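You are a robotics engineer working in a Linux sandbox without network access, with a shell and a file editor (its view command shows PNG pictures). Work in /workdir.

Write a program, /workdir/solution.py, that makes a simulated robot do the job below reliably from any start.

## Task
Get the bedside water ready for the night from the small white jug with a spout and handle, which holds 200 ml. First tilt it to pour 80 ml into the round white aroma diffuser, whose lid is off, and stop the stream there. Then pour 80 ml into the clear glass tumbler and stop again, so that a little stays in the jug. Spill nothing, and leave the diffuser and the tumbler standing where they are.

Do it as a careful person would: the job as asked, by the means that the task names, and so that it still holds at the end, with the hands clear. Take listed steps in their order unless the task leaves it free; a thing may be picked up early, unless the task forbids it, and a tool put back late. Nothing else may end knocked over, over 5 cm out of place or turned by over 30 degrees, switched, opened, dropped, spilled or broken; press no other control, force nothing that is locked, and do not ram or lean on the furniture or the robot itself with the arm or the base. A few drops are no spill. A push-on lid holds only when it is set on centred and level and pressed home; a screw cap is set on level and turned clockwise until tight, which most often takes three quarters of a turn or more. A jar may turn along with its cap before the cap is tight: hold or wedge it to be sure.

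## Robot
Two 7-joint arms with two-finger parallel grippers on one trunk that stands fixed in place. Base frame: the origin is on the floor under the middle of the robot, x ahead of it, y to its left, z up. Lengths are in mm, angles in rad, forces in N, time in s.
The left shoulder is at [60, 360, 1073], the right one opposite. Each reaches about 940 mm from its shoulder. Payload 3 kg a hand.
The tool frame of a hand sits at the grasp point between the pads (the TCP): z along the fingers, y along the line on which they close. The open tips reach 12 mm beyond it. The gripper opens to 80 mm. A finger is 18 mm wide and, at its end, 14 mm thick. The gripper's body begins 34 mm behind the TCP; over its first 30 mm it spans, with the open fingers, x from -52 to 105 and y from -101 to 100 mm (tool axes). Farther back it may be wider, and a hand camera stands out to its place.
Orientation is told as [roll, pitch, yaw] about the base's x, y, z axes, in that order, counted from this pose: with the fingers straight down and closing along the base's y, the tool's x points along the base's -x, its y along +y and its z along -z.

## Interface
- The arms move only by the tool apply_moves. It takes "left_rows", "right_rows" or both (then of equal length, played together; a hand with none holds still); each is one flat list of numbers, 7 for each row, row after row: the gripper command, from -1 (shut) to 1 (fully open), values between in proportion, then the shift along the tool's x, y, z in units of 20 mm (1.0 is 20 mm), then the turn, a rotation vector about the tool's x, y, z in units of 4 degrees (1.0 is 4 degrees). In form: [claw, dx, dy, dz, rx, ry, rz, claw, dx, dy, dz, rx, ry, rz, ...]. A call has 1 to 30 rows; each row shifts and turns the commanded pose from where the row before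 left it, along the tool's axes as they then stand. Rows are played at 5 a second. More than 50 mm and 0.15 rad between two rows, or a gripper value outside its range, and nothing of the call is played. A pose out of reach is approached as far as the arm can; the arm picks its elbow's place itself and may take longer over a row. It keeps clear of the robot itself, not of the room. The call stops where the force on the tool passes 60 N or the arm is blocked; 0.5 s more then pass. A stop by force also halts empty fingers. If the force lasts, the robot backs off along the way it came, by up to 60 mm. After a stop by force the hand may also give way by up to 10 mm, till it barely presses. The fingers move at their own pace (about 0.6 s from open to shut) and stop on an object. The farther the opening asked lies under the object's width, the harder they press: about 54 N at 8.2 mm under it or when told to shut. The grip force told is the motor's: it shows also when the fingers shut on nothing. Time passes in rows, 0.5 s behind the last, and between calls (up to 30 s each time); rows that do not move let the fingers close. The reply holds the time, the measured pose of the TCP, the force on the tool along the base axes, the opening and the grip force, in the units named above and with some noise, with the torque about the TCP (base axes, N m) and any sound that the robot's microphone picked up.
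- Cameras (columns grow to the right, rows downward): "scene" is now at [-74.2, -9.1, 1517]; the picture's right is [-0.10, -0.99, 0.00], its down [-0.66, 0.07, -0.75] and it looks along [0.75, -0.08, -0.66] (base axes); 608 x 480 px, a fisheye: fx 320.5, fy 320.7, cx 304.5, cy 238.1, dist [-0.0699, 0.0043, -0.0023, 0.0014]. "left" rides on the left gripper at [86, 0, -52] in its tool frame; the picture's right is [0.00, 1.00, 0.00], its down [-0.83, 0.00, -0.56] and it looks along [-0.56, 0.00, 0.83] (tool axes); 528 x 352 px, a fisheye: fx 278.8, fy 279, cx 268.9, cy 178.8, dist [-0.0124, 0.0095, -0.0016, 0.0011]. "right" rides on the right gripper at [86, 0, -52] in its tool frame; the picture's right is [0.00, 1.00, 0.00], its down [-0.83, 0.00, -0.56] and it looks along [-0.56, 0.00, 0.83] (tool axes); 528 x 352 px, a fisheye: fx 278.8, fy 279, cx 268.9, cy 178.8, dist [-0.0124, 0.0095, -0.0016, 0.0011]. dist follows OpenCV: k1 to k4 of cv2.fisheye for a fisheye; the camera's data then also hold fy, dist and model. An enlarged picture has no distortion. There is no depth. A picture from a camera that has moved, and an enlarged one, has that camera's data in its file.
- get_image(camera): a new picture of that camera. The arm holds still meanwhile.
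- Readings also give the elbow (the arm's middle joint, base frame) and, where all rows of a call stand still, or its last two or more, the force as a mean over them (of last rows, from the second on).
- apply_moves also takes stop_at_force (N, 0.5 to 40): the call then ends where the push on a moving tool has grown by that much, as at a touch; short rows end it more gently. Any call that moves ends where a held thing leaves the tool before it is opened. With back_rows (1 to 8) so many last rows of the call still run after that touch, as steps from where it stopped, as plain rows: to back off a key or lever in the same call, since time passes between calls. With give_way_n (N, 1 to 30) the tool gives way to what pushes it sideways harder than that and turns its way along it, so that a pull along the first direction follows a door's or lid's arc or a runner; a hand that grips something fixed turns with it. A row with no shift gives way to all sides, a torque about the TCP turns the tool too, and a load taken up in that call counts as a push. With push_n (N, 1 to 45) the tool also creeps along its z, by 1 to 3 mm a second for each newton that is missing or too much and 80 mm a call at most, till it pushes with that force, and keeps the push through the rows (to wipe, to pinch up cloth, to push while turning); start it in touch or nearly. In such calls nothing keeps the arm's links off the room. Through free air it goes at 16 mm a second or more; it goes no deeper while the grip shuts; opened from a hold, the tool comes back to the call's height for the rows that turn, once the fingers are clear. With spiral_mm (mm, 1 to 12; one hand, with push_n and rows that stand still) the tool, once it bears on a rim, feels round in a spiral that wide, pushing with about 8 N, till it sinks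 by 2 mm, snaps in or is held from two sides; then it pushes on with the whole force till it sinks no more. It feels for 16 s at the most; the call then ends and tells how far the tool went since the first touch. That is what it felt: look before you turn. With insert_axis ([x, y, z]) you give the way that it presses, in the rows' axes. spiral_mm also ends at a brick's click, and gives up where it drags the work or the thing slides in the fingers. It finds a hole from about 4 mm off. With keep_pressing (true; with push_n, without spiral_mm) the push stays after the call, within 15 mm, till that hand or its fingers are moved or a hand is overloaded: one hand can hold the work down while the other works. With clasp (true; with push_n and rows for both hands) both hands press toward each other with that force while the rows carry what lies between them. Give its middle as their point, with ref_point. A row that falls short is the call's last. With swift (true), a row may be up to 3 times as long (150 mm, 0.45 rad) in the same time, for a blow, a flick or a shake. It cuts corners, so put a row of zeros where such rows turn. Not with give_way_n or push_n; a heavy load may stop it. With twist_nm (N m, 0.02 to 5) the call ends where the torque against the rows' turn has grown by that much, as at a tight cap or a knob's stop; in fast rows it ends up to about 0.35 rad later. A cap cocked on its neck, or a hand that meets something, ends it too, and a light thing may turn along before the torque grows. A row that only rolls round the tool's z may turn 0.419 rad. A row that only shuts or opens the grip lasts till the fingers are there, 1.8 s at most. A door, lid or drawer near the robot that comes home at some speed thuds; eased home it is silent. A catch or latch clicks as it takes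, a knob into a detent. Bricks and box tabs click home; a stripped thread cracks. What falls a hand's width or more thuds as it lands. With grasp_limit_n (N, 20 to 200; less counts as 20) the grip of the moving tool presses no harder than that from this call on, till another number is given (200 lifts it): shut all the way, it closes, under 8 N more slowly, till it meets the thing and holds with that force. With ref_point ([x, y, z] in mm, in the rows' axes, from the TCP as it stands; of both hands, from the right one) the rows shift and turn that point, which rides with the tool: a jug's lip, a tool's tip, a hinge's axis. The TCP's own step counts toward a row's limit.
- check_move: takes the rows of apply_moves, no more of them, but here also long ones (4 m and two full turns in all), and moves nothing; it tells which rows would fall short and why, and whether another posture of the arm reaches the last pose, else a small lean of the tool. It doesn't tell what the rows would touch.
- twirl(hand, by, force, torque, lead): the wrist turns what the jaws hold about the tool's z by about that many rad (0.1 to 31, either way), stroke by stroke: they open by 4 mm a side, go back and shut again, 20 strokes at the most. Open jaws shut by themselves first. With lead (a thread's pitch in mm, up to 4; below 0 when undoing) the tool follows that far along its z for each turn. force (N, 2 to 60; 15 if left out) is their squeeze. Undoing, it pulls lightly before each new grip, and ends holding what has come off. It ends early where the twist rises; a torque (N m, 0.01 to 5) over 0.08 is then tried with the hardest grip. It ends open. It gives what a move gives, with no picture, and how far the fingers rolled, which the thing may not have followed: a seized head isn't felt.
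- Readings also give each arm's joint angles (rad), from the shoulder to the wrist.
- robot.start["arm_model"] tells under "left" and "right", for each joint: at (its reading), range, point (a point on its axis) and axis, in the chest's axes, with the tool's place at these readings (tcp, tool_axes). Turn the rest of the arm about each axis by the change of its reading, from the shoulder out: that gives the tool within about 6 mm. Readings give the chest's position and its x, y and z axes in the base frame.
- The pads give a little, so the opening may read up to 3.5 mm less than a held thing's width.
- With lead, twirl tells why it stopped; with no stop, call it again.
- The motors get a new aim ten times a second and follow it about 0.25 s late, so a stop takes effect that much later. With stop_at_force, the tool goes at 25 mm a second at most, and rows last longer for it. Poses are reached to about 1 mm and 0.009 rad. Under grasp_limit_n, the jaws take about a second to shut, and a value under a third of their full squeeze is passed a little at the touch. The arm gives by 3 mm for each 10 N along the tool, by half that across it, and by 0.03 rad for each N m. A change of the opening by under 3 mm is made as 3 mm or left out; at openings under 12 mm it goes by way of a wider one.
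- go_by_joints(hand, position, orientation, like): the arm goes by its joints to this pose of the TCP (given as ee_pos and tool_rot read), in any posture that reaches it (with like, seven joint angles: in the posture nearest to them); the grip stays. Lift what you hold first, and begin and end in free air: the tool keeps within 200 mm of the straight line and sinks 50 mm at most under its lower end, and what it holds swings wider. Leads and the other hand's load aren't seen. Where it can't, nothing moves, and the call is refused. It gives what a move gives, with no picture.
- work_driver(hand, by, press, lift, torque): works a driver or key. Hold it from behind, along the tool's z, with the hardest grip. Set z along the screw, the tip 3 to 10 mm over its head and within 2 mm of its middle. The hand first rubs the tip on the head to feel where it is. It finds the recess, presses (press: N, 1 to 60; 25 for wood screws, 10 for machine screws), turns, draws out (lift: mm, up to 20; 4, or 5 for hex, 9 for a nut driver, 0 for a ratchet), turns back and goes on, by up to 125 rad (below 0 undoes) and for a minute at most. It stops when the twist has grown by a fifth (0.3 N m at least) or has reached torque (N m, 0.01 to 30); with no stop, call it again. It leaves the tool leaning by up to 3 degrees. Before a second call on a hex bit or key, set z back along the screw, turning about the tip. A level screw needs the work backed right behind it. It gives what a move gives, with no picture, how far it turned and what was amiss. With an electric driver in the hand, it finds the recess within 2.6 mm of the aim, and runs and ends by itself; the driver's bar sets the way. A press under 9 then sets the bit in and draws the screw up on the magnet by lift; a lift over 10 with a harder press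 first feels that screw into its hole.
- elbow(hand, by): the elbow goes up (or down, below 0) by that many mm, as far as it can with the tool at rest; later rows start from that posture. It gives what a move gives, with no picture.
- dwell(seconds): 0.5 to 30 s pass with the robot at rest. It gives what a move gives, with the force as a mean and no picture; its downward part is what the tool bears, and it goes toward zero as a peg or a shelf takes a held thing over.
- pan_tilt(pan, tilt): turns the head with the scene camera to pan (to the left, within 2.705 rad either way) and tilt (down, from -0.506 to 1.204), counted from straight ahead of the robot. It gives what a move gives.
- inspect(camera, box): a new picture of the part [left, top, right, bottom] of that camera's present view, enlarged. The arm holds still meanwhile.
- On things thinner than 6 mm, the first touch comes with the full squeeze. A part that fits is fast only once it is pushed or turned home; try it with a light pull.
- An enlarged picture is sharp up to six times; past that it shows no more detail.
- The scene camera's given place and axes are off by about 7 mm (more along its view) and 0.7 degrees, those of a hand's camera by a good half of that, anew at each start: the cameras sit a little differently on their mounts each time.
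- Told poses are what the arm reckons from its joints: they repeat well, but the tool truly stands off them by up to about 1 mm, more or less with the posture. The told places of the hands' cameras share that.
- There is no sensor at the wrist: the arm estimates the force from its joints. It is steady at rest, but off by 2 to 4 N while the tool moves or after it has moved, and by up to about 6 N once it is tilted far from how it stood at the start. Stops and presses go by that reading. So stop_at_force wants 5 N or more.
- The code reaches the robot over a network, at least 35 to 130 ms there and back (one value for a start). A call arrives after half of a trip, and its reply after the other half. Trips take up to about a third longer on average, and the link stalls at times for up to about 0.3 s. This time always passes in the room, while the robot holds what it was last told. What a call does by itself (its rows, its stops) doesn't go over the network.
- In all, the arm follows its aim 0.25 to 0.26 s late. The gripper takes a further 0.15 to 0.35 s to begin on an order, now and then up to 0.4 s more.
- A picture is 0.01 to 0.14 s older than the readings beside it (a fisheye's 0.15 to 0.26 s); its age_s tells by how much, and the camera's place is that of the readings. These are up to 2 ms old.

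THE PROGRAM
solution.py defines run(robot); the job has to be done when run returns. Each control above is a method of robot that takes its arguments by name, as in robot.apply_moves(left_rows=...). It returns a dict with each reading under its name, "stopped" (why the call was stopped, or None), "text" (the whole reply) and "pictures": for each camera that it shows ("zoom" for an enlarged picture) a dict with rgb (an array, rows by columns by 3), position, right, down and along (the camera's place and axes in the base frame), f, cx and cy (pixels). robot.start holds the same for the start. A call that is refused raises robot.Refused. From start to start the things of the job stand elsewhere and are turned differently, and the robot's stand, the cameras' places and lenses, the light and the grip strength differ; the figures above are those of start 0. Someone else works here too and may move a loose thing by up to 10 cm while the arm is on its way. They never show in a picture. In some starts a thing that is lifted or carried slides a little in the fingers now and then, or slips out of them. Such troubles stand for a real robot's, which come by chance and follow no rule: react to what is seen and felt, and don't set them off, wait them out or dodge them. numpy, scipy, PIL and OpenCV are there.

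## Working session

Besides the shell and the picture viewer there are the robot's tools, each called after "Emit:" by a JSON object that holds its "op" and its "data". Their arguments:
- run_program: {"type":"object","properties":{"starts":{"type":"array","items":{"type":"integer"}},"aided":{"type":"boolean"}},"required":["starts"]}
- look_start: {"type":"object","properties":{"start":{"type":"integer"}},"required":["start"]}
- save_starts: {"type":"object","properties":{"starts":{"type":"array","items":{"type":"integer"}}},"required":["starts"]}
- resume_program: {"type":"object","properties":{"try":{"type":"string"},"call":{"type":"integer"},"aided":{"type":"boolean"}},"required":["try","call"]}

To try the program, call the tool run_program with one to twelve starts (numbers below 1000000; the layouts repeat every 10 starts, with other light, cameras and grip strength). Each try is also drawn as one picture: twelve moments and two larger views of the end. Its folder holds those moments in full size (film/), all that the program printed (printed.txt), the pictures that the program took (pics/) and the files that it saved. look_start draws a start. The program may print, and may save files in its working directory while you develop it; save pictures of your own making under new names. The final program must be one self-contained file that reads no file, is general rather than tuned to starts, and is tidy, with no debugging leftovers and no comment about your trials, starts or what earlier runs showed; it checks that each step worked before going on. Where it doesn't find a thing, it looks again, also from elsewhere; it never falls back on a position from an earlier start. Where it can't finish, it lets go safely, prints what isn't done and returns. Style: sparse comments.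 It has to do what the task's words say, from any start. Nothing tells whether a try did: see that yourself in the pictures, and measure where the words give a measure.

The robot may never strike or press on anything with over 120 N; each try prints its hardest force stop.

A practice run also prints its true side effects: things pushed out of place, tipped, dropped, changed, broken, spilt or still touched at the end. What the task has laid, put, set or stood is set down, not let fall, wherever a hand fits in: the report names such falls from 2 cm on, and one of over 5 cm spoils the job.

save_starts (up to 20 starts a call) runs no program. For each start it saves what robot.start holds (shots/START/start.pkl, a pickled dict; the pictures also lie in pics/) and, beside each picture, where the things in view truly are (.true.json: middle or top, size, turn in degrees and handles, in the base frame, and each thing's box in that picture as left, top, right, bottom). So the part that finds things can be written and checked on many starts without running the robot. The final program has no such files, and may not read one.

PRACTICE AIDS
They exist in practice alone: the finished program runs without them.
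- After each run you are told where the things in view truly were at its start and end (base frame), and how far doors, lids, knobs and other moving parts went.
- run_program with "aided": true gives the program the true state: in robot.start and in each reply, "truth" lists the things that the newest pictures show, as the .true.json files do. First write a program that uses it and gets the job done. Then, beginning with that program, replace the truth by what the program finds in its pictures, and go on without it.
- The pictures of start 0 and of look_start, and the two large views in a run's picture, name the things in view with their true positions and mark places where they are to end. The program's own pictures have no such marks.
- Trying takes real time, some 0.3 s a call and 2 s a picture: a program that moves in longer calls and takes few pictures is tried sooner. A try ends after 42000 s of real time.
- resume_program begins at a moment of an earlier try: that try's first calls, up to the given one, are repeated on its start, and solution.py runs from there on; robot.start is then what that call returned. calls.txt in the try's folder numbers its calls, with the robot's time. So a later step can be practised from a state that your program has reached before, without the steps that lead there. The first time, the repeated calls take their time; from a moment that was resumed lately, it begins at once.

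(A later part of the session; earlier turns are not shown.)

View /workdir/pics/z.png

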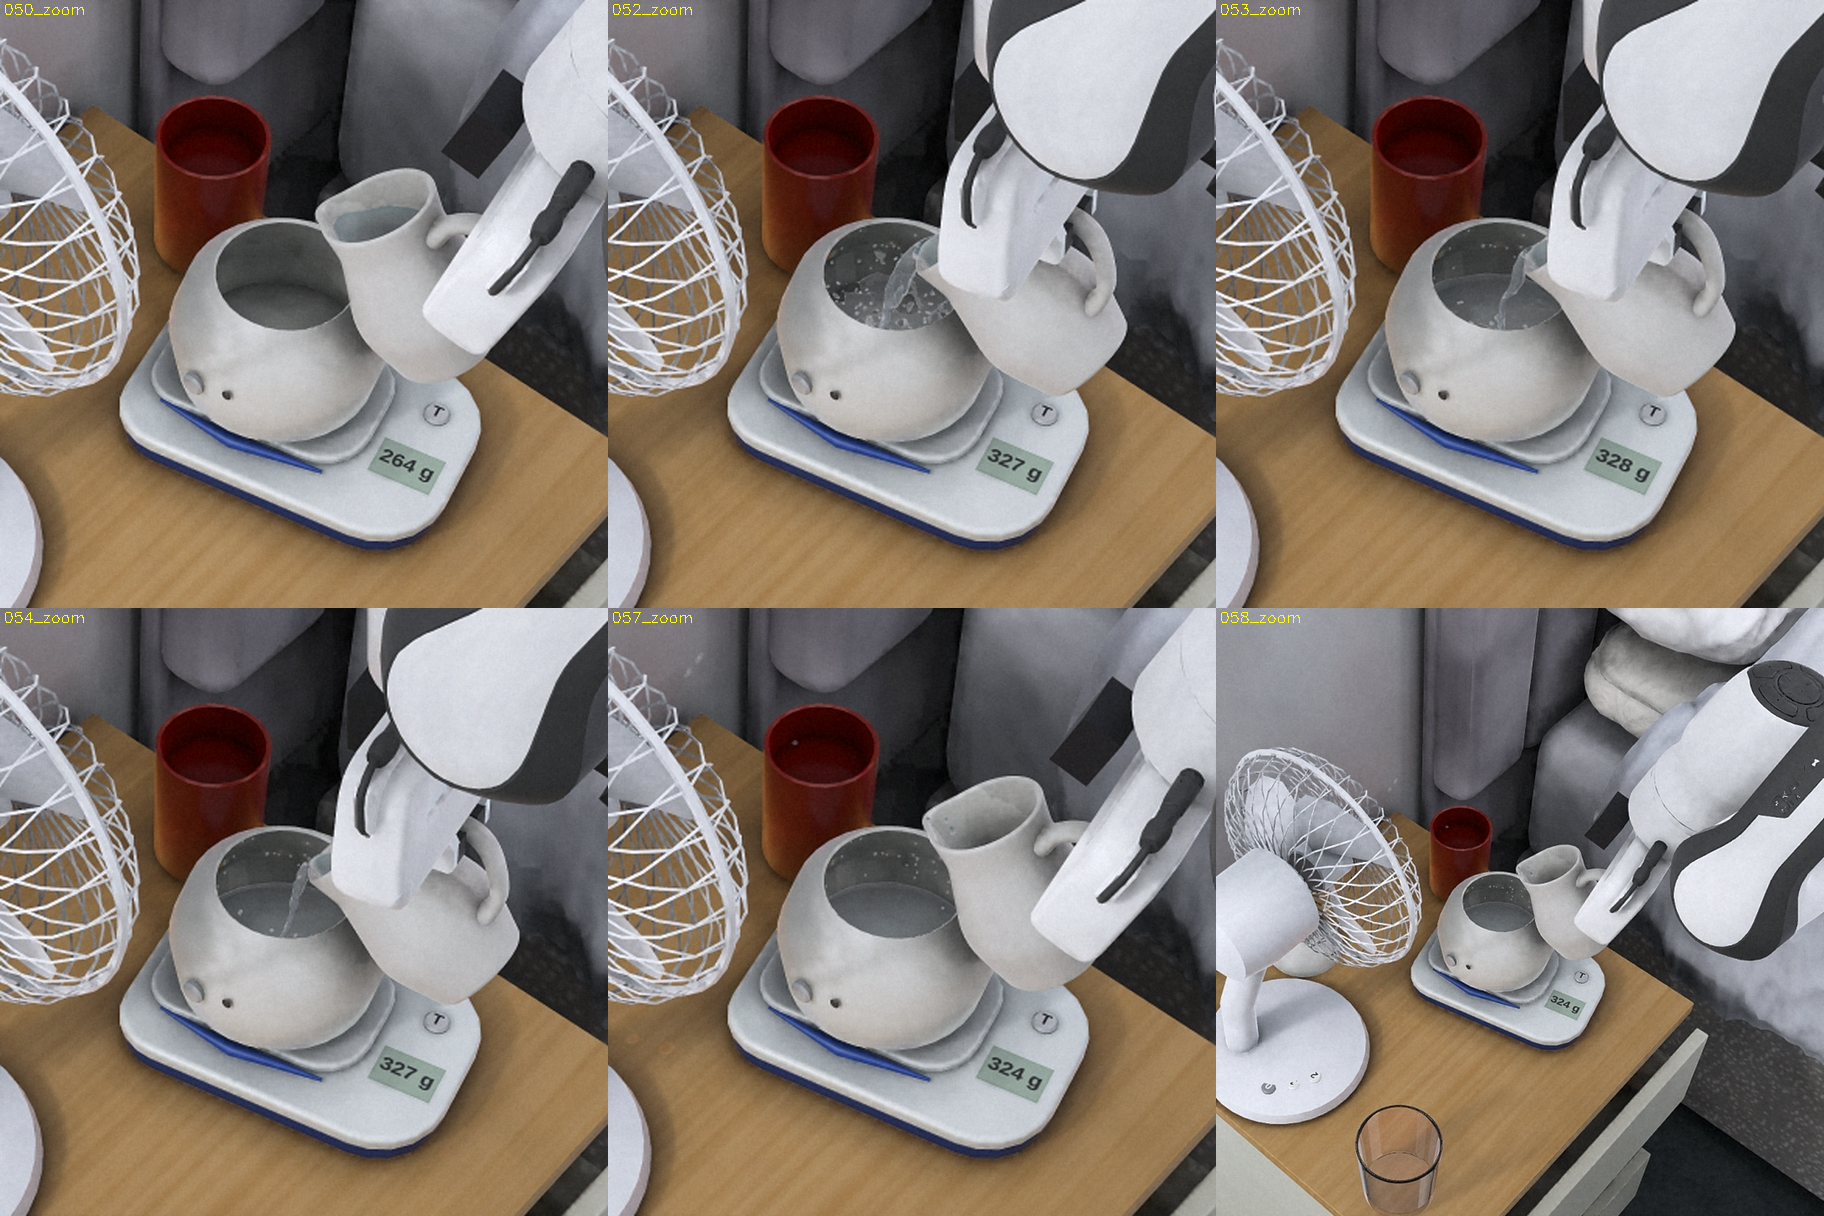

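```bash
cd /workdir && ls . dev runs shots | head -120 && cat dev/base.py
```

```text
.:
dev
pics
runs
shots
solution.py
start0
tab.py
tab2.py

dev:
base.py
e1.py
e2.py
e3.py
e4.py
e5.py
k1.py
k2.py
k3.py
k4.py
mont.py
util.py

runs:
002_start1
003_start0
004_start0
005_start0
006_start0
007_start0
008_start0
009_start0

shots:
0
1
10
11
12
13
14
15
16
17
18
19
2
3
4
5
6
7
8
9
import json, pickle, time
import numpy as np, cv2
from scipy.spatial.transform import Rotation as Rot

DOWN = np.diag([-1.0, 1.0, -1.0])

def unit(v):
    v = np.asarray(v, float)
    return v / np.linalg.norm(v, axis=-1, keepdims=True)

def tool_matrix(rpy):
    return Rot.from_euler('xyz', rpy).as_matrix() @ DOWN

def tool_rpy(R):
    return Rot.from_matrix(R @ DOWN).as_euler('xyz')

class Cam:
    def __init__(self, p):
        self.rgb = p.get('rgb')
        self.pos = np.array(p['position'], float)
        A = np.array([p['right'], p['down'], p['along']], float)
        u, _, vt = np.linalg.svd(A)
        self.A = u @ vt
        self.f = np.array([p['f'], p.get('fy', p['f'])], float)
        self.c = np.array([p['cx'], p['cy']], float)
        self.k = np.array(p['dist'], float) if p.get('model') == 'fisheye' else None

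    def project(self, P):
        q = (np.asarray(P, float) - self.pos) @ self.A.T
        if self.k is None:
            return q[..., :2] / q[..., 2:] * self.f + self.c
        r = np.hypot(q[..., 0], q[..., 1]) + 1e-9
        t = np.arctan2(r, q[..., 2])
        d = t * (1 + sum(k * t ** (2 * i + 2) for i, k in enumerate(self.k)))
        return q[..., :2] * (d / r)[..., None] * self.f + self.c

    def ray(self, uv):
        m = (np.asarray(uv, float) - self.c) / self.f
        if self.k is None:
            return unit(np.concatenate([m, np.ones_like(m[..., :1])], -1)) @ self.A
        d = np.linalg.norm(m, axis=-1) + 1e-9
        t = d.copy()
        for _ in range(8):
            t = d / (1 + sum(k * t ** (2 * i + 2) for i, k in enumerate(self.k)))
        return np.concatenate([m * (np.sin(t) / d)[..., None], np.cos(t)[..., None]], -1) @ self.A

    def hit(self, uv, z):
        d = self.ray(uv)
        return self.pos + d * ((z - self.pos[2]) / d[..., 2])[..., None]

def rot(axis, angle):
    return Rot.from_rotvec(unit(axis) * angle).as_matrix()

def pose_of(r, hand):
    return np.array(r[hand + '_ee_pos'], float), tool_matrix(r[hand + '_tool_rot'])

CAM_AT = np.array([86.0, 0.0, -52.0])
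CAM_ALONG = unit([-0.5621, 0.0, 0.8271])

def rows_to(p0, R0, p1, R1, claw, step=30.0, turn=0.12):
    rv = Rot.from_matrix(R0.T @ R1).as_rotvec()
    n = int(max(1, np.ceil(np.linalg.norm(p1 - p0) / step), np.ceil(np.linalg.norm(rv) / turn)))
    out = []
    for i in range(n):
        R = R0 @ Rot.from_rotvec(rv * i / n).as_matrix()
        out.append([claw, *(R.T @ (p1 - p0) / n / 20), *(rv / n / np.radians(4))])
    return out

class H:
    def __init__(self, robot, hand):
        self.robot, self.hand, self.claw = robot, hand, 1.0
        self.r = robot.start
        self.p, self.R = pose_of(self.r, hand)
    def play(self, rows, **kw):
        for i in range(0, len(rows), 30):
            self.r = self.robot.apply_moves(**{self.hand + '_rows': [float(x) for r in rows[i:i+30] for x in r]}, **kw)
            if self.r['stopped']:
                print('STOP', self.r['stopped']); break
        self.p, self.R = pose_of(self.r, self.hand)
        return self.r
    def go(self, p, R=None, step=30., turn=0.12, **kw):
        R = self.R if R is None else R
        p = np.array(p, float)
        r = self.play(rows_to(self.p, self.R, p, R, self.claw, step, turn), **kw)
        print(self.hand, 't', r['clock'], 'err', np.round(self.p - p, 1), np.round(Rot.from_matrix(self.R @ R.T).as_rotvec(), 3), 'q', r[self.hand + '_joint angles'], 'F', r[self.hand+'_force'], 'gap', r[self.hand+'_finger_gap'])
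        return r

def zoom_at(robot, cam, C, P, half):
    u, v = C.project(P)
    w, h = (608, 480) if cam == 'scene' else (528, 352)
    u = np.clip(u, half, w - half); v = np.clip(v, half, h - half)
    return robot.inspect(camera=cam, box=[int(u - half), int(v - half), int(u + half), int(v + half)])

def look_pose(target, az, el, dist):
    """tool pose whose camera, seen from the target, lies at azimuth az, elevation el; camera on the upper side."""
    d = -np.array([np.cos(az) * np.cos(el), np.sin(az) * np.cos(el), np.sin(el)])
    y = unit(np.cross(d, [0, 0, 1.0]))
    Cw = np.stack([y, np.cross(d, y), d], 1)
    Ct = np.stack([[0, 1.0, 0], np.cross(CAM_ALONG, [0, 1.0, 0]), CAM_ALONG], 1)
    R = Cw @ Ct.T
    return np.asarray(target) - d * dist - R @ CAM_AT, R

class Chain:
    def __init__(self, start, hand):
        m = start['arm_model'][hand]
        self.at, self.range = np.array(m['at']), np.array(m['range'])
        o = np.array(start['chest position'])
        self.point, self.axis = np.array(m['point']) + o, unit(m['axis'])
        self.tcp, self.R = np.array(m['tcp']) + o, np.array(m['tool_axes']).T
    def fk(self, q):
        M = Rot.from_rotvec(self.axis * (q - self.at)[:, None]).as_matrix()
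        R, t, P, A = np.eye(3), np.zeros(3), [], []
        for i in range(7):
            P.append(R @ self.point[i] + t); A.append(R @ self.axis[i])
            t = t + R @ (self.point[i] - M[i] @ self.point[i]); R = R @ M[i]
        return R @ self.tcp + t, R @ self.R, np.array(P), np.array(A)
    def ik(self, p, R, q, n=30, pull=0.0):
        q = np.array(q, float)
        for _ in range(n):
            p0, R0, P, A = self.fk(q)
            e = np.r_[(p - p0) / 300, Rot.from_matrix(R @ R0.T).as_rotvec()]
            J = np.vstack([np.cross(A, p0 - P).T / 300, A.T])
            Ji = J.T @ np.linalg.inv(J @ J.T + 1e-4 * np.eye(6))
            lo, hi = q - self.range[:, 0], self.range[:, 1] - q
            g = np.clip(0.5 - lo, 0, None) - np.clip(0.5 - hi, 0, None)
            g[2] -= pull * q[2]
            dq = Ji @ e + (np.eye(7) - Ji @ J) @ g * 0.5
            q = np.clip(q + dq * min(1, 0.3 / (np.abs(dq).max() + 1e-9)), self.range[:, 0], self.range[:, 1])
        p0, R0, P, A = self.fk(q)
        return q, np.linalg.norm(p - p0) + 300 * np.linalg.norm(Rot.from_matrix(R @ R0.T).as_rotvec())

Z = np.array([0, 0, 1.0])
LIP = np.array([-37.0, 0, 100])
def jug_R(psi, th):
    return rot(Z, psi) @ rot([0, 1, 0], -th)
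def grasp_in_jug(lean, z=80.):
    return np.array([0, 0, z]), rot([0, 1, 0], lean) @ np.diag([1.0, -1, -1])

def grasp2(kind, lean):
    """camera on the spout's side, tool leaning toward the handle"""
    R = rot([0, 1, 0], lean) @ DOWN
    if kind == 'neck':
        return np.array([0, 0, 86.]) - 3 * R[:, 2], R
    return np.array([66., 0, 77]), R

def grasp3(kind, lean, side):
    """side=+1: camera on the handle's side, -1: on the spout's side"""
    R = rot([0, 1, 0], lean) @ np.diag([side, -side, -1.0])
    if kind == 'neck':
        return (np.array([0, 0, 86.]) - 3 * R[:, 2] if lean > 0.3 else np.array([0, 0, 80.])), R
    return np.array([66., 0, 77]), R

def via(Hd, poses, step=25., turn=0.1, **kw):
    rows = []; p, R = Hd.p, Hd.R
    for p1, R1 in poses:
        rows += rows_to(p, R, np.array(p1, float), R1, Hd.claw, step, turn); p, R = np.array(p1, float), R1
    r = Hd.play(rows, **kw)
    print(Hd.hand, 't', r['clock'], 'err', np.round(Hd.p - p, 1), np.round(Rot.from_matrix(Hd.R @ R.T).as_rotvec(), 3), 'q', r[Hd.hand + '_joint angles'], 'F', r[Hd.hand+'_force'], 'gap', r[Hd.hand+'_finger_gap'], r[Hd.hand+'_grip_force'])
    return r
def grip(Hd, c, n=3, **kw):
    Hd.claw = c
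    r = Hd.play([[c, 0, 0, 0, 0, 0, 0]] * n, **kw)
    print('grip', r[Hd.hand + '_finger_gap'], r[Hd.hand + '_grip_force'], r[Hd.hand + '_force'], Hd.p)
def tr(r, name='milk jug'):
    for t in r.get('truth', []):
        if t['name'] == name: return t

FRONT = np.array([(-37.5,100),(-35,93),(-32,86),(-31,78),(-34.5,60),(-37.5,42),(-36.5,25),(-33,12),(-28,0)],float)
def lip_height(th, prof, back, clear=9.):
    """prof: vessel outline (radius, z below top); lip is `back` short of the centre"""
    t=np.linspace(0,len(FRONT)-1,60); F=np.stack([np.interp(t,np.arange(len(FRONT)),FRONT[:,k]) for k in (0,1)],1)-[-37,100]
    x=-F[:,0]*np.cos(th)+F[:,1]*np.sin(th)-back; z=F[:,0]*np.sin(th)+F[:,1]*np.cos(th)
    prof=np.array(prof,float)
    t=np.linspace(0,len(prof)-1,40); V=np.stack([np.interp(t,np.arange(len(prof)),prof[:,k]) for k in (0,1)],1)
    dx=x[:,None]+V[None,:,0]
    ok=np.abs(dx)<clear
    need=V[None,:,1]-z[:,None]+np.sqrt(np.clip(clear**2-dx**2,0,None))
    return max(12.,need[ok].max() if ok.any() else 0)
DIFF=[(39,0),(52,-15),(61,-32),(64,-50),(60,-70)]
TUMB=[(39,0),(37,-40),(34,-92)]
def pour_pose(m,psi,th,prof,back,gp,gR):
    Rj=jug_R(psi,th); lip=m+back*np.array([np.cos(psi),np.sin(psi),0])+[0,0,lip_height(th,prof,back)]
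    return lip+Rj@(gp-LIP),Rj@gR

def eye_pose(target, az, el, d, flip=False):
    dv=-np.array([np.cos(az)*np.cos(el),np.sin(az)*np.cos(el),np.sin(el)])
    R=rot([0,0,1],az-np.pi)@rot([0,1,0],-(np.radians(55.8)-el))@DOWN
    return np.asarray(target)-dv*d-R@CAM_AT, R
```

```bash
cd /workdir && cat dev/e3.py && echo ------- && cat dev/e5.py && echo ---- && cat dev/util.py dev/mont.py dev/k1.py
```

```text
def run(robot):
    s=robot.start
    T={t['name']:t for t in s['truth']}
    ty=np.radians(T['desk fan']['yaw'])
    j=T['milk jug']; ja=np.radians(j['yaw']); ax=np.r_[np.array(j['centre'][:2])-20*np.array([np.cos(ja),np.sin(ja)]),j['foot_top_z'][0]]
    u=np.array([np.cos(ty),np.sin(ty),0])
    r=robot.pan_tilt(pan=-0.15,tilt=0.95)
    Rh=H(robot,'right'); Lh=H(robot,'left')
    Lh.go([420,300,950])
    def head(P,half=50):
        r=robot.get_image(camera='scene'); C=Cam(r['pictures']['scene']); print(tr(r))
        return zoom_at(robot,'scene',C,P,half)
    gp,gR=grasp3('neck',0,1)
    a0=ja%(2*np.pi)+2*np.pi if ja%(2*np.pi)<np.pi else ja%(2*np.pi)
    top=ax+gp
    via(Rh,[(top-60*u+[0,0,200],jug_R(a,0)@gR) for a in np.linspace(np.pi,a0,5)[1:]])
    Rg=jug_R(a0,0)@gR
    via(Rh,[(top-40*u+[0,0,80],Rg),(top+[0,0,20],Rg)])
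    via(Rh,[(top,Rg)],step=8)
    robot.get_image(camera='right')
    grip(Rh,-1,5)
    robot.get_image(camera='right'); head(ax+[0,0,50])
    via(Rh,[(top+[0,0,8],Rg)],step=4)
    a1=ty+np.radians(228)
    via(Rh,[(top+[0,0,8],jug_R(a,0)@gR) for a in np.linspace(a0,a1,5)[1:]])
    robot.get_image(camera='right'); head(ax+[0,0,50])
    Rg=jug_R(a1,0)@gR
    via(Rh,[(top,Rg)],step=3)
    grip(Rh,1,4)
    via(Rh,[(top+[0,0,80],Rg)])
    head(ax+[0,0,50])
    gp,gR=grasp3('handle',np.radians(40),1)
    Rj=jug_R(a1,0); p=ax+Rj@gp; R=Rj@gR
    Rh.claw=0.2
    via(Rh,[(p-R[:,2]*70+[0,0,30],R),(p-R[:,2]*50,R)])
    robot.get_image(camera='right')
    via(Rh,[(p,R)],step=10)
    robot.get_image(camera='right')
    grip(Rh,-1,5)
    robot.get_image(camera='right'); head(ax+[0,0,50])
    via(Rh,[(p+[0,0,15],R)],step=5)
    robot.get_image(camera='right'); head(ax+[0,0,50])
    robot.dwell(seconds=10)
    robot.get_image(camera='right'); head(ax+[0,0,50])
-------
def run(robot):
    Rh=H(robot,'right'); Rh.claw=-1
    m=np.array([634,-213,621.]); psi=np.radians(230)
    r=robot.get_image(camera='scene'); C=Cam(r['pictures']['scene'])
    def inhand(r):
        t=tr(r); print(Rh.r.get('clock'),t)
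        R=Rh.R; h=np.array([np.cos(psi),np.sin(psi),0])
        lean=np.degrees(np.arctan2(-R[:,2]@h,-R[2,2]))+t['tilt']; print('lean',lean)
        return grasp3('handle',np.radians(lean),1)
    gp,gR=inhand(r)
    PP=lambda th:pour_pose(m,psi,np.radians(th),DIFF,14,gp,gR)
    up=lambda a:(a[0]+[0,0,3],a[1])
    via(Rh,[up(PP(th)) for th in [18,22,26,29,31]],turn=.1,step=25)
    r=zoom_at(robot,'scene',C,m+[-30,-20,-20],45); gp,gR=inhand(r)
    via(Rh,[up(PP(th)) for th in [33,36,40,44,48,52,55,57]],turn=.1,step=25)
    for k in range(3):
        r=zoom_at(robot,'scene',C,m+[-30,-20,-20],45); inhand(r)
        if k<2: time.sleep(0.4)
    via(Rh,[up(PP(th)) for th in [54,50,45,40,35,30]],turn=.1,step=25)
    r=zoom_at(robot,'scene',C,m+[-30,-20,-20],45); inhand(r)
    r=zoom_at(robot,'scene',C,m+[-30,-20,-20],80)
----
import sys,glob,os
sys.path.insert(0,'/workdir/dev')
from base import *
from mont import mont
def load(f):
    f=f.replace('.png','').replace('.json','')
    p=json.load(open(f+'.json')); p['rgb']=cv2.imread(f+'.png')[...,::-1].copy()
    return Cam(p)
def ortho(C,o,ex,ey,w,h,s):
    X,Y=np.meshgrid(np.arange(-w,w,1/s),np.arange(-h,h,1/s))
    uv=C.project(np.asarray(o)+X[...,None]*ex+Y[...,None]*ey).astype(np.float32)
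    return cv2.remap(C.rgb[...,::-1].copy(),uv[...,0],uv[...,1],cv2.INTER_CUBIC)
def grid(im,w,h,s,d=10):
    im=im.copy()
    for x in range(-w,w+1):
        if x%d==0:
            cv2.line(im,(int((x+w)*s),0),(int((x+w)*s),im.shape[0]),(0,255,0) if x==0 else (255,200,0),1); cv2.putText(im,str(x),(int((x+w)*s)+2,10),0,.35,(0,255,255))
    for y in range(-h,h+1):
        if y%d==0:
            cv2.line(im,(0,int((y+h)*s)),(im.shape[1],int((y+h)*s)),(0,255,0) if y==0 else (255,200,0),1); cv2.putText(im,str(-y),(2,int((y+h)*s)-2),0,.35,(0,255,255))
    return im
import cv2,glob,numpy as np,sys
def mont(files,out,cols=3,size=608,label=True):
    ims=[]
    for x in files:
        im=cv2.imread(x) if isinstance(x,str) else x
        s=size/max(im.shape[:2]); im=cv2.resize(im,None,fx=s,fy=s,interpolation=cv2.INTER_AREA if s<1 else cv2.INTER_CUBIC)
        if label and isinstance(x,str): cv2.putText(im,x.split('/')[-1][:-4],(3,14),0,0.5,(0,255,255),1)
        ims.append(im)
    h=max(i.shape[0] for i in ims); w=max(i.shape[1] for i in ims)
    rows=(len(ims)+cols-1)//cols
    M=np.zeros((rows*h,cols*w,3),np.uint8)
    for k,i in enumerate(ims): M[k//cols*h:k//cols*h+i.shape[0],k%cols*w:k%cols*w+i.shape[1]]=i
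    cv2.imwrite(out,M)
if __name__=='__main__':
    mont(sys.argv[4:],sys.argv[1],int(sys.argv[2]),int(sys.argv[3]))
from util import *
np.set_printoptions(precision=2,suppress=True,linewidth=200)
def truth(s):
    T={}
    for f in glob.glob(f'/workdir/shots/{s}/pics/*.true.json')+glob.glob(f'/workdir/shots/{s%10+10}/pics/*.true.json'):
        for t in json.load(open(f))['things']: T[t['name']]=t
    return T
if __name__=='__main__':
  for s in [0,1,8]:
    T=truth(s); st=pickle.load(open(f'/workdir/shots/{s}/start.pkl','rb'))
    ty=np.radians(T['desk fan']['yaw'])
    for hand in ['right','left']:
      ch=Chain(st,hand)
      gp,gR=grasp_in_jug(np.radians(10))
      for name in ['aroma diffuser','tumbler']:
        m=np.r_[T[name]['centre'][:2],T[name]['foot_top_z'][1]]
        for ta in ([180,200,220] if name!='tumbler' else [0,45,90,135,180,225,270,315]):
            psi=ty+np.radians(ta)+np.pi
            out=[]
            q=ch.at.copy(); 
            for th in np.radians([0,15,30,45,60,75,90]):
                Rj=jug_R(psi,th); o=m+[0,0,20+80*max(0,1-th/0.8)]-Rj@LIP
                if th==0:
                    best=None
                    for q7 in [-3,-1,1.5]:
                        q0=ch.at.copy(); q0[6]=q7
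                        qq,e=ch.ik(o+Rj@gp,Rj@gR,q0,pull=.3)
                        if best is None or e<best[1]-1: best=(qq,e)
                    q=best[0]
                q,e=ch.ik(o+Rj@gp,Rj@gR,q,pull=.3); out.append((q,e))
            print(s,hand,name[:5],ta,out[0][0],out[-1][0],np.round([e for _,e in out]))
```

```bash
cd /workdir && ls runs/009_start0 runs/009_start0/pics | head -80; cat runs/009_start0/printed.txt | tail -30; ls shots/3 shots/3/pics; cat shots/3/pics/*scene.true.json | head -150
```

```text
runs/009_start0:
calls.txt
film
film.png
pics
printed.txt
solution.py

runs/009_start0/pics:
048_scene.json
048_scene.png
050_zoom.json
050_zoom.png
052_zoom.json
052_zoom.png
053_zoom.json
053_zoom.png
054_zoom.json
054_zoom.png
057_zoom.json
057_zoom.png
058_zoom.json
058_zoom.png
52.7 {'name': 'milk jug', 'centre': [578.0, -279.0, 700.0], 'size': [115.0, 75.0, 100.0], 'yaw': -130.0, 'tilt': 22, 'foot_top_z': [632.0, 768.0], 'handles': [[549.0, -313.0, 733.0]]}
lean 50.36132496602578
right t 54.5 err [ 0.4  0.1 -0.5] [-0.001 -0.005  0.004] q [-0.443, 0.744, 0.328, 2.346, -0.754, -0.115, -0.339] F [1.0, 1.1, -4.9] gap 12.3 54.0
54.5 {'name': 'milk jug', 'centre': [577.0, -280.0, 671.0], 'size': [115.0, 75.0, 100.0], 'yaw': -130.0, 'tilt': 31, 'foot_top_z': [598.0, 744.0], 'handles': [[553.0, -310.0, 710.0]]}
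lean 50.48174961631655
right t 56.7 err [-0.5  0.3  0.8] [ 0.003  0.    -0.003] q [-0.216, 0.691, 0.323, 2.147, -0.639, 0.492, -0.236] F [0.5, 1.1, -4.1] gap 12.3 54.5
56.7 {'name': 'milk jug', 'centre': [577.0, -279.0, 668.0], 'size': [115.0, 75.0, 100.0], 'yaw': -130.0, 'tilt': 57, 'foot_top_z': [592.0, 743.0], 'handles': [[566.0, -292.0, 720.0]]}
lean 50.58319871681683
56.7 {'name': 'milk jug', 'centre': [577.0, -279.0, 667.0], 'size': [115.0, 75.0, 100.0], 'yaw': -130.0, 'tilt': 57, 'foot_top_z': [592.0, 743.0], 'handles': [[566.0, -293.0, 720.0]]}
lean 50.58319871681683
56.7 {'name': 'milk jug', 'centre': [577.0, -279.0, 668.0], 'size': [115.0, 75.0, 100.0], 'yaw': -130.0, 'tilt': 57, 'foot_top_z': [592.0, 743.0], 'handles': [[566.0, -293.0, 720.0]]}
lean 50.58319871681683
right t 59.6 err [ 0.5 -0.8 -0.2] [-0.007  0.003  0.003] q [-0.461, 0.747, 0.339, 2.347, -0.747, -0.122, -0.353] F [0.1, 1.5, -4.1] gap 12.3 53.2
59.6 {'name': 'milk jug', 'centre': [577.0, -282.0, 672.0], 'size': [115.0, 75.0, 100.0], 'yaw': -130.0, 'tilt': 31, 'foot_top_z': [599.0, 744.0], 'handles': [[552.0, -311.0, 711.0]]}
lean 51.05377920667381
shots/3:
pics
start.pkl

shots/3/pics:
000_left.json
000_left.png
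000_left.true.json
000_right.json
000_right.png
000_right.true.json
000_scene.json
000_scene.png
000_scene.true.json
{"time_s": 0.0, "things": [{"name": "milk jug", "centre": [477.0, -36.0, 549.0], "size": [115.0, 75.0, 100.0], "yaw": 41.0, "tilt": 0, "foot_top_z": [499.0, 599.0], "handles": [[517.0, -1.0, 563.0]], "box": [336, 230, 361, 264]}, {"name": "aroma diffuser", "centre": [654.0, -86.0, 575.0], "size": [128.0, 125.0, 90.0], "yaw": -139.0, "tilt": 0, "foot_top_z": [530.0, 620.0], "box": [348, 186, 383, 221]}, {"name": "tumbler", "centre": [402.0, 70.0, 545.0], "size": [80.0, 78.0, 92.0], "yaw": -81.0, "tilt": 0, "foot_top_z": [499.0, 591.0], "box": [300, 244, 326, 277]}, {"name": "fan head", "centre": [629.0, 108.0, 721.0], "handles": [[641.0, 94.0, 837.0]], "moves": "turns", "axis": [-0.75, -0.66, 0.0], "pivot": [578.0, 166.0, 689.0], "now": -0.0, "shut_open": [0.0, 25.0], "box": [276, 141, 343, 204]}, {"name": "fan rotor", "centre": [641.0, 94.0, 721.0], "moves": "turns", "axis": [0.66, -0.75, 0.0], "pivot": [641.0, 94.0, 721.0], "now": -0.0, "shut_open": [0.0, 360.0], "box": [300, 148, 336, 201]}, {"name": "desk fan plug", "centre": [652.0, 296.0, 590.0], "size": [36.0, 40.0, 43.0], "yaw": -49.0, "tilt": 90, "foot_top_z": [570.0, 610.0], "box": [259, 183, 271, 197]}, {"name": "desk fan", "centre": [576.0, 150.0, 588.0], "size": [180.0, 180.0, 177.0], "yaw": 41.0, "tilt": 0, "foot_top_z": [499.0, 677.0], "box": [275, 197, 323, 242]}, {"name": "fan off button", "centre": [520.0, 168.0, 523.0], "handles": [[520.0, 168.0, 525.0]], "moves": "slides", "axis": [0.0, 0.0, -1.0], "now": -0.0, "shut_open": [0.0, 3.0]}, {"name": "fan low button", "centre": [522.0, 143.0, 523.0], "handles": [[522.0, 143.0, 525.0]], "moves": "slides", "axis": [0.0, 0.0, -1.0], "now": -0.0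, "shut_open": [0.0, 3.0]}, {"name": "fan high button", "centre": [528.0, 122.0, 523.0], "handles": [[528.0, 122.0, 525.0]], "moves": "slides", "axis": [0.0, 0.0, -1.0], "now": -0.0, "shut_open": [0.0, 3.0]}, {"name": "desk fan cord", "centre": [614.0, 273.0, 516.0], "corners": [[644.0, 287.0, 525.0], [643.0, 290.0, 546.0], [562.0, 242.0, 511.0], [562.0, 242.0, 511.0]], "top_z": 560.0}, {"name": "aroma diffuser power button", "centre": [619.0, -31.0, 575.0], "handles": [[617.0, -29.0, 575.0]], "moves": "slides", "axis": [0.66, -0.75, 0.0], "now": -0.0, "shut_open": [0.0, 3.0]}, {"name": "diffuser lid", "centre": [715.0, 119.0, 519.0], "size": [86.0, 86.0, 40.0], "yaw": -139.0, "tilt": 0, "foot_top_z": [499.0, 539.0], "box": [302, 187, 323, 204]}, {"name": "parcel scale tare button", "centre": [618.0, -176.0, 524.0], "handles": [[618.0, -176.0, 526.0]], "moves": "slides", "axis": [0.0, 0.0, -1.0], "now": -0.0, "shut_open": [0.0, 3.0]}, {"name": "parcel scale", "centre": [634.0, -100.0, 515.0], "size": [200.0, 130.0, 31.0], "yaw": -125.0, "tilt": 0, "foot_top_z": [499.0, 530.0], "box": [339, 201, 392, 241]}]}
```

View /workdir/start0/pics/000_scene.png

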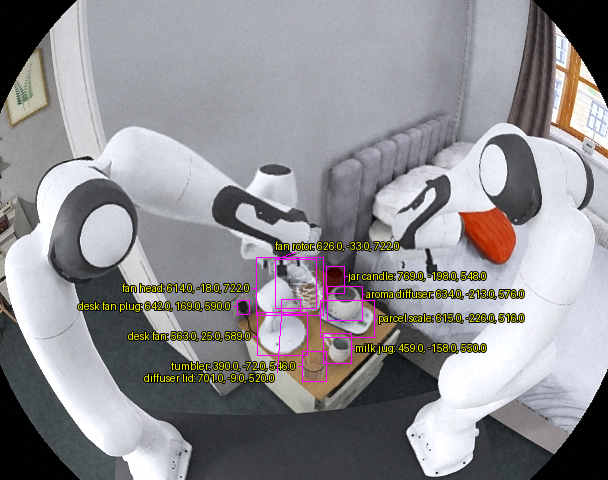

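```bash
cd /workdir && for r in 003 004 005 006 007 008; do echo $r; ls runs/${r}_start0/pics | grep png | tr '\n' ' '; echo; done; python3 dev/mont.py /tmp/m.png 3 608 runs/009_start0/pics/048_scene.png runs/009_start0/pics/05[0278]_zoom.png runs/009_start0/pics/053_zoom.png
```

```text
003
000_left.png 000_right.png 000_scene.png 002_scene.png 
004
000_left.png 000_right.png 000_scene.png 002_scene.png 003_zoom.png 004_zoom.png 005_zoom.png 006_zoom.png 007_right.png 008_zoom.png 009_zoom.png 
005
000_left.png 000_right.png 000_scene.png 003_scene.png 004_zoom.png 006_right.png 007_zoom.png 008_scene.png 009_zoom.png 011_right.png 012_zoom.png 013_scene.png 014_zoom.png 016_right.png 017_zoom.png 018_scene.png 019_zoom.png 021_right.png 022_zoom.png 023_scene.png 024_zoom.png 026_right.png 027_zoom.png 028_scene.png 029_zoom.png 
006
000_left.png 000_right.png 000_scene.png 009_right.png 011_right.png 012_scene.png 013_zoom.png 017_right.png 018_scene.png 019_zoom.png 023_scene.png 024_zoom.png 026_right.png 028_right.png 031_right.png 032_scene.png 033_zoom.png 035_right.png 036_scene.png 037_zoom.png 040_right.png 041_scene.png 042_zoom.png 
007
044_zoom.png 045_scene.png 049_zoom.png 051_zoom.png 053_zoom.png 056_zoom.png 058_zoom.png 060_zoom.png 062_zoom.png 065_zoom.png 067_zoom.png 069_zoom.png 071_zoom.png 074_zoom.png 076_zoom.png 078_zoom.png 080_zoom.png 083_zoom.png 085_zoom.png 087_zoom.png 089_zoom.png 092_zoom.png 094_zoom.png 096_zoom.png 098_zoom.png 101_zoom.png 103_zoom.png 105_zoom.png 107_zoom.png 110_zoom.png 112_zoom.png 114_zoom.png 116_zoom.png 119_zoom.png 121_zoom.png 123_zoom.png 
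008
049_scene.png 
```

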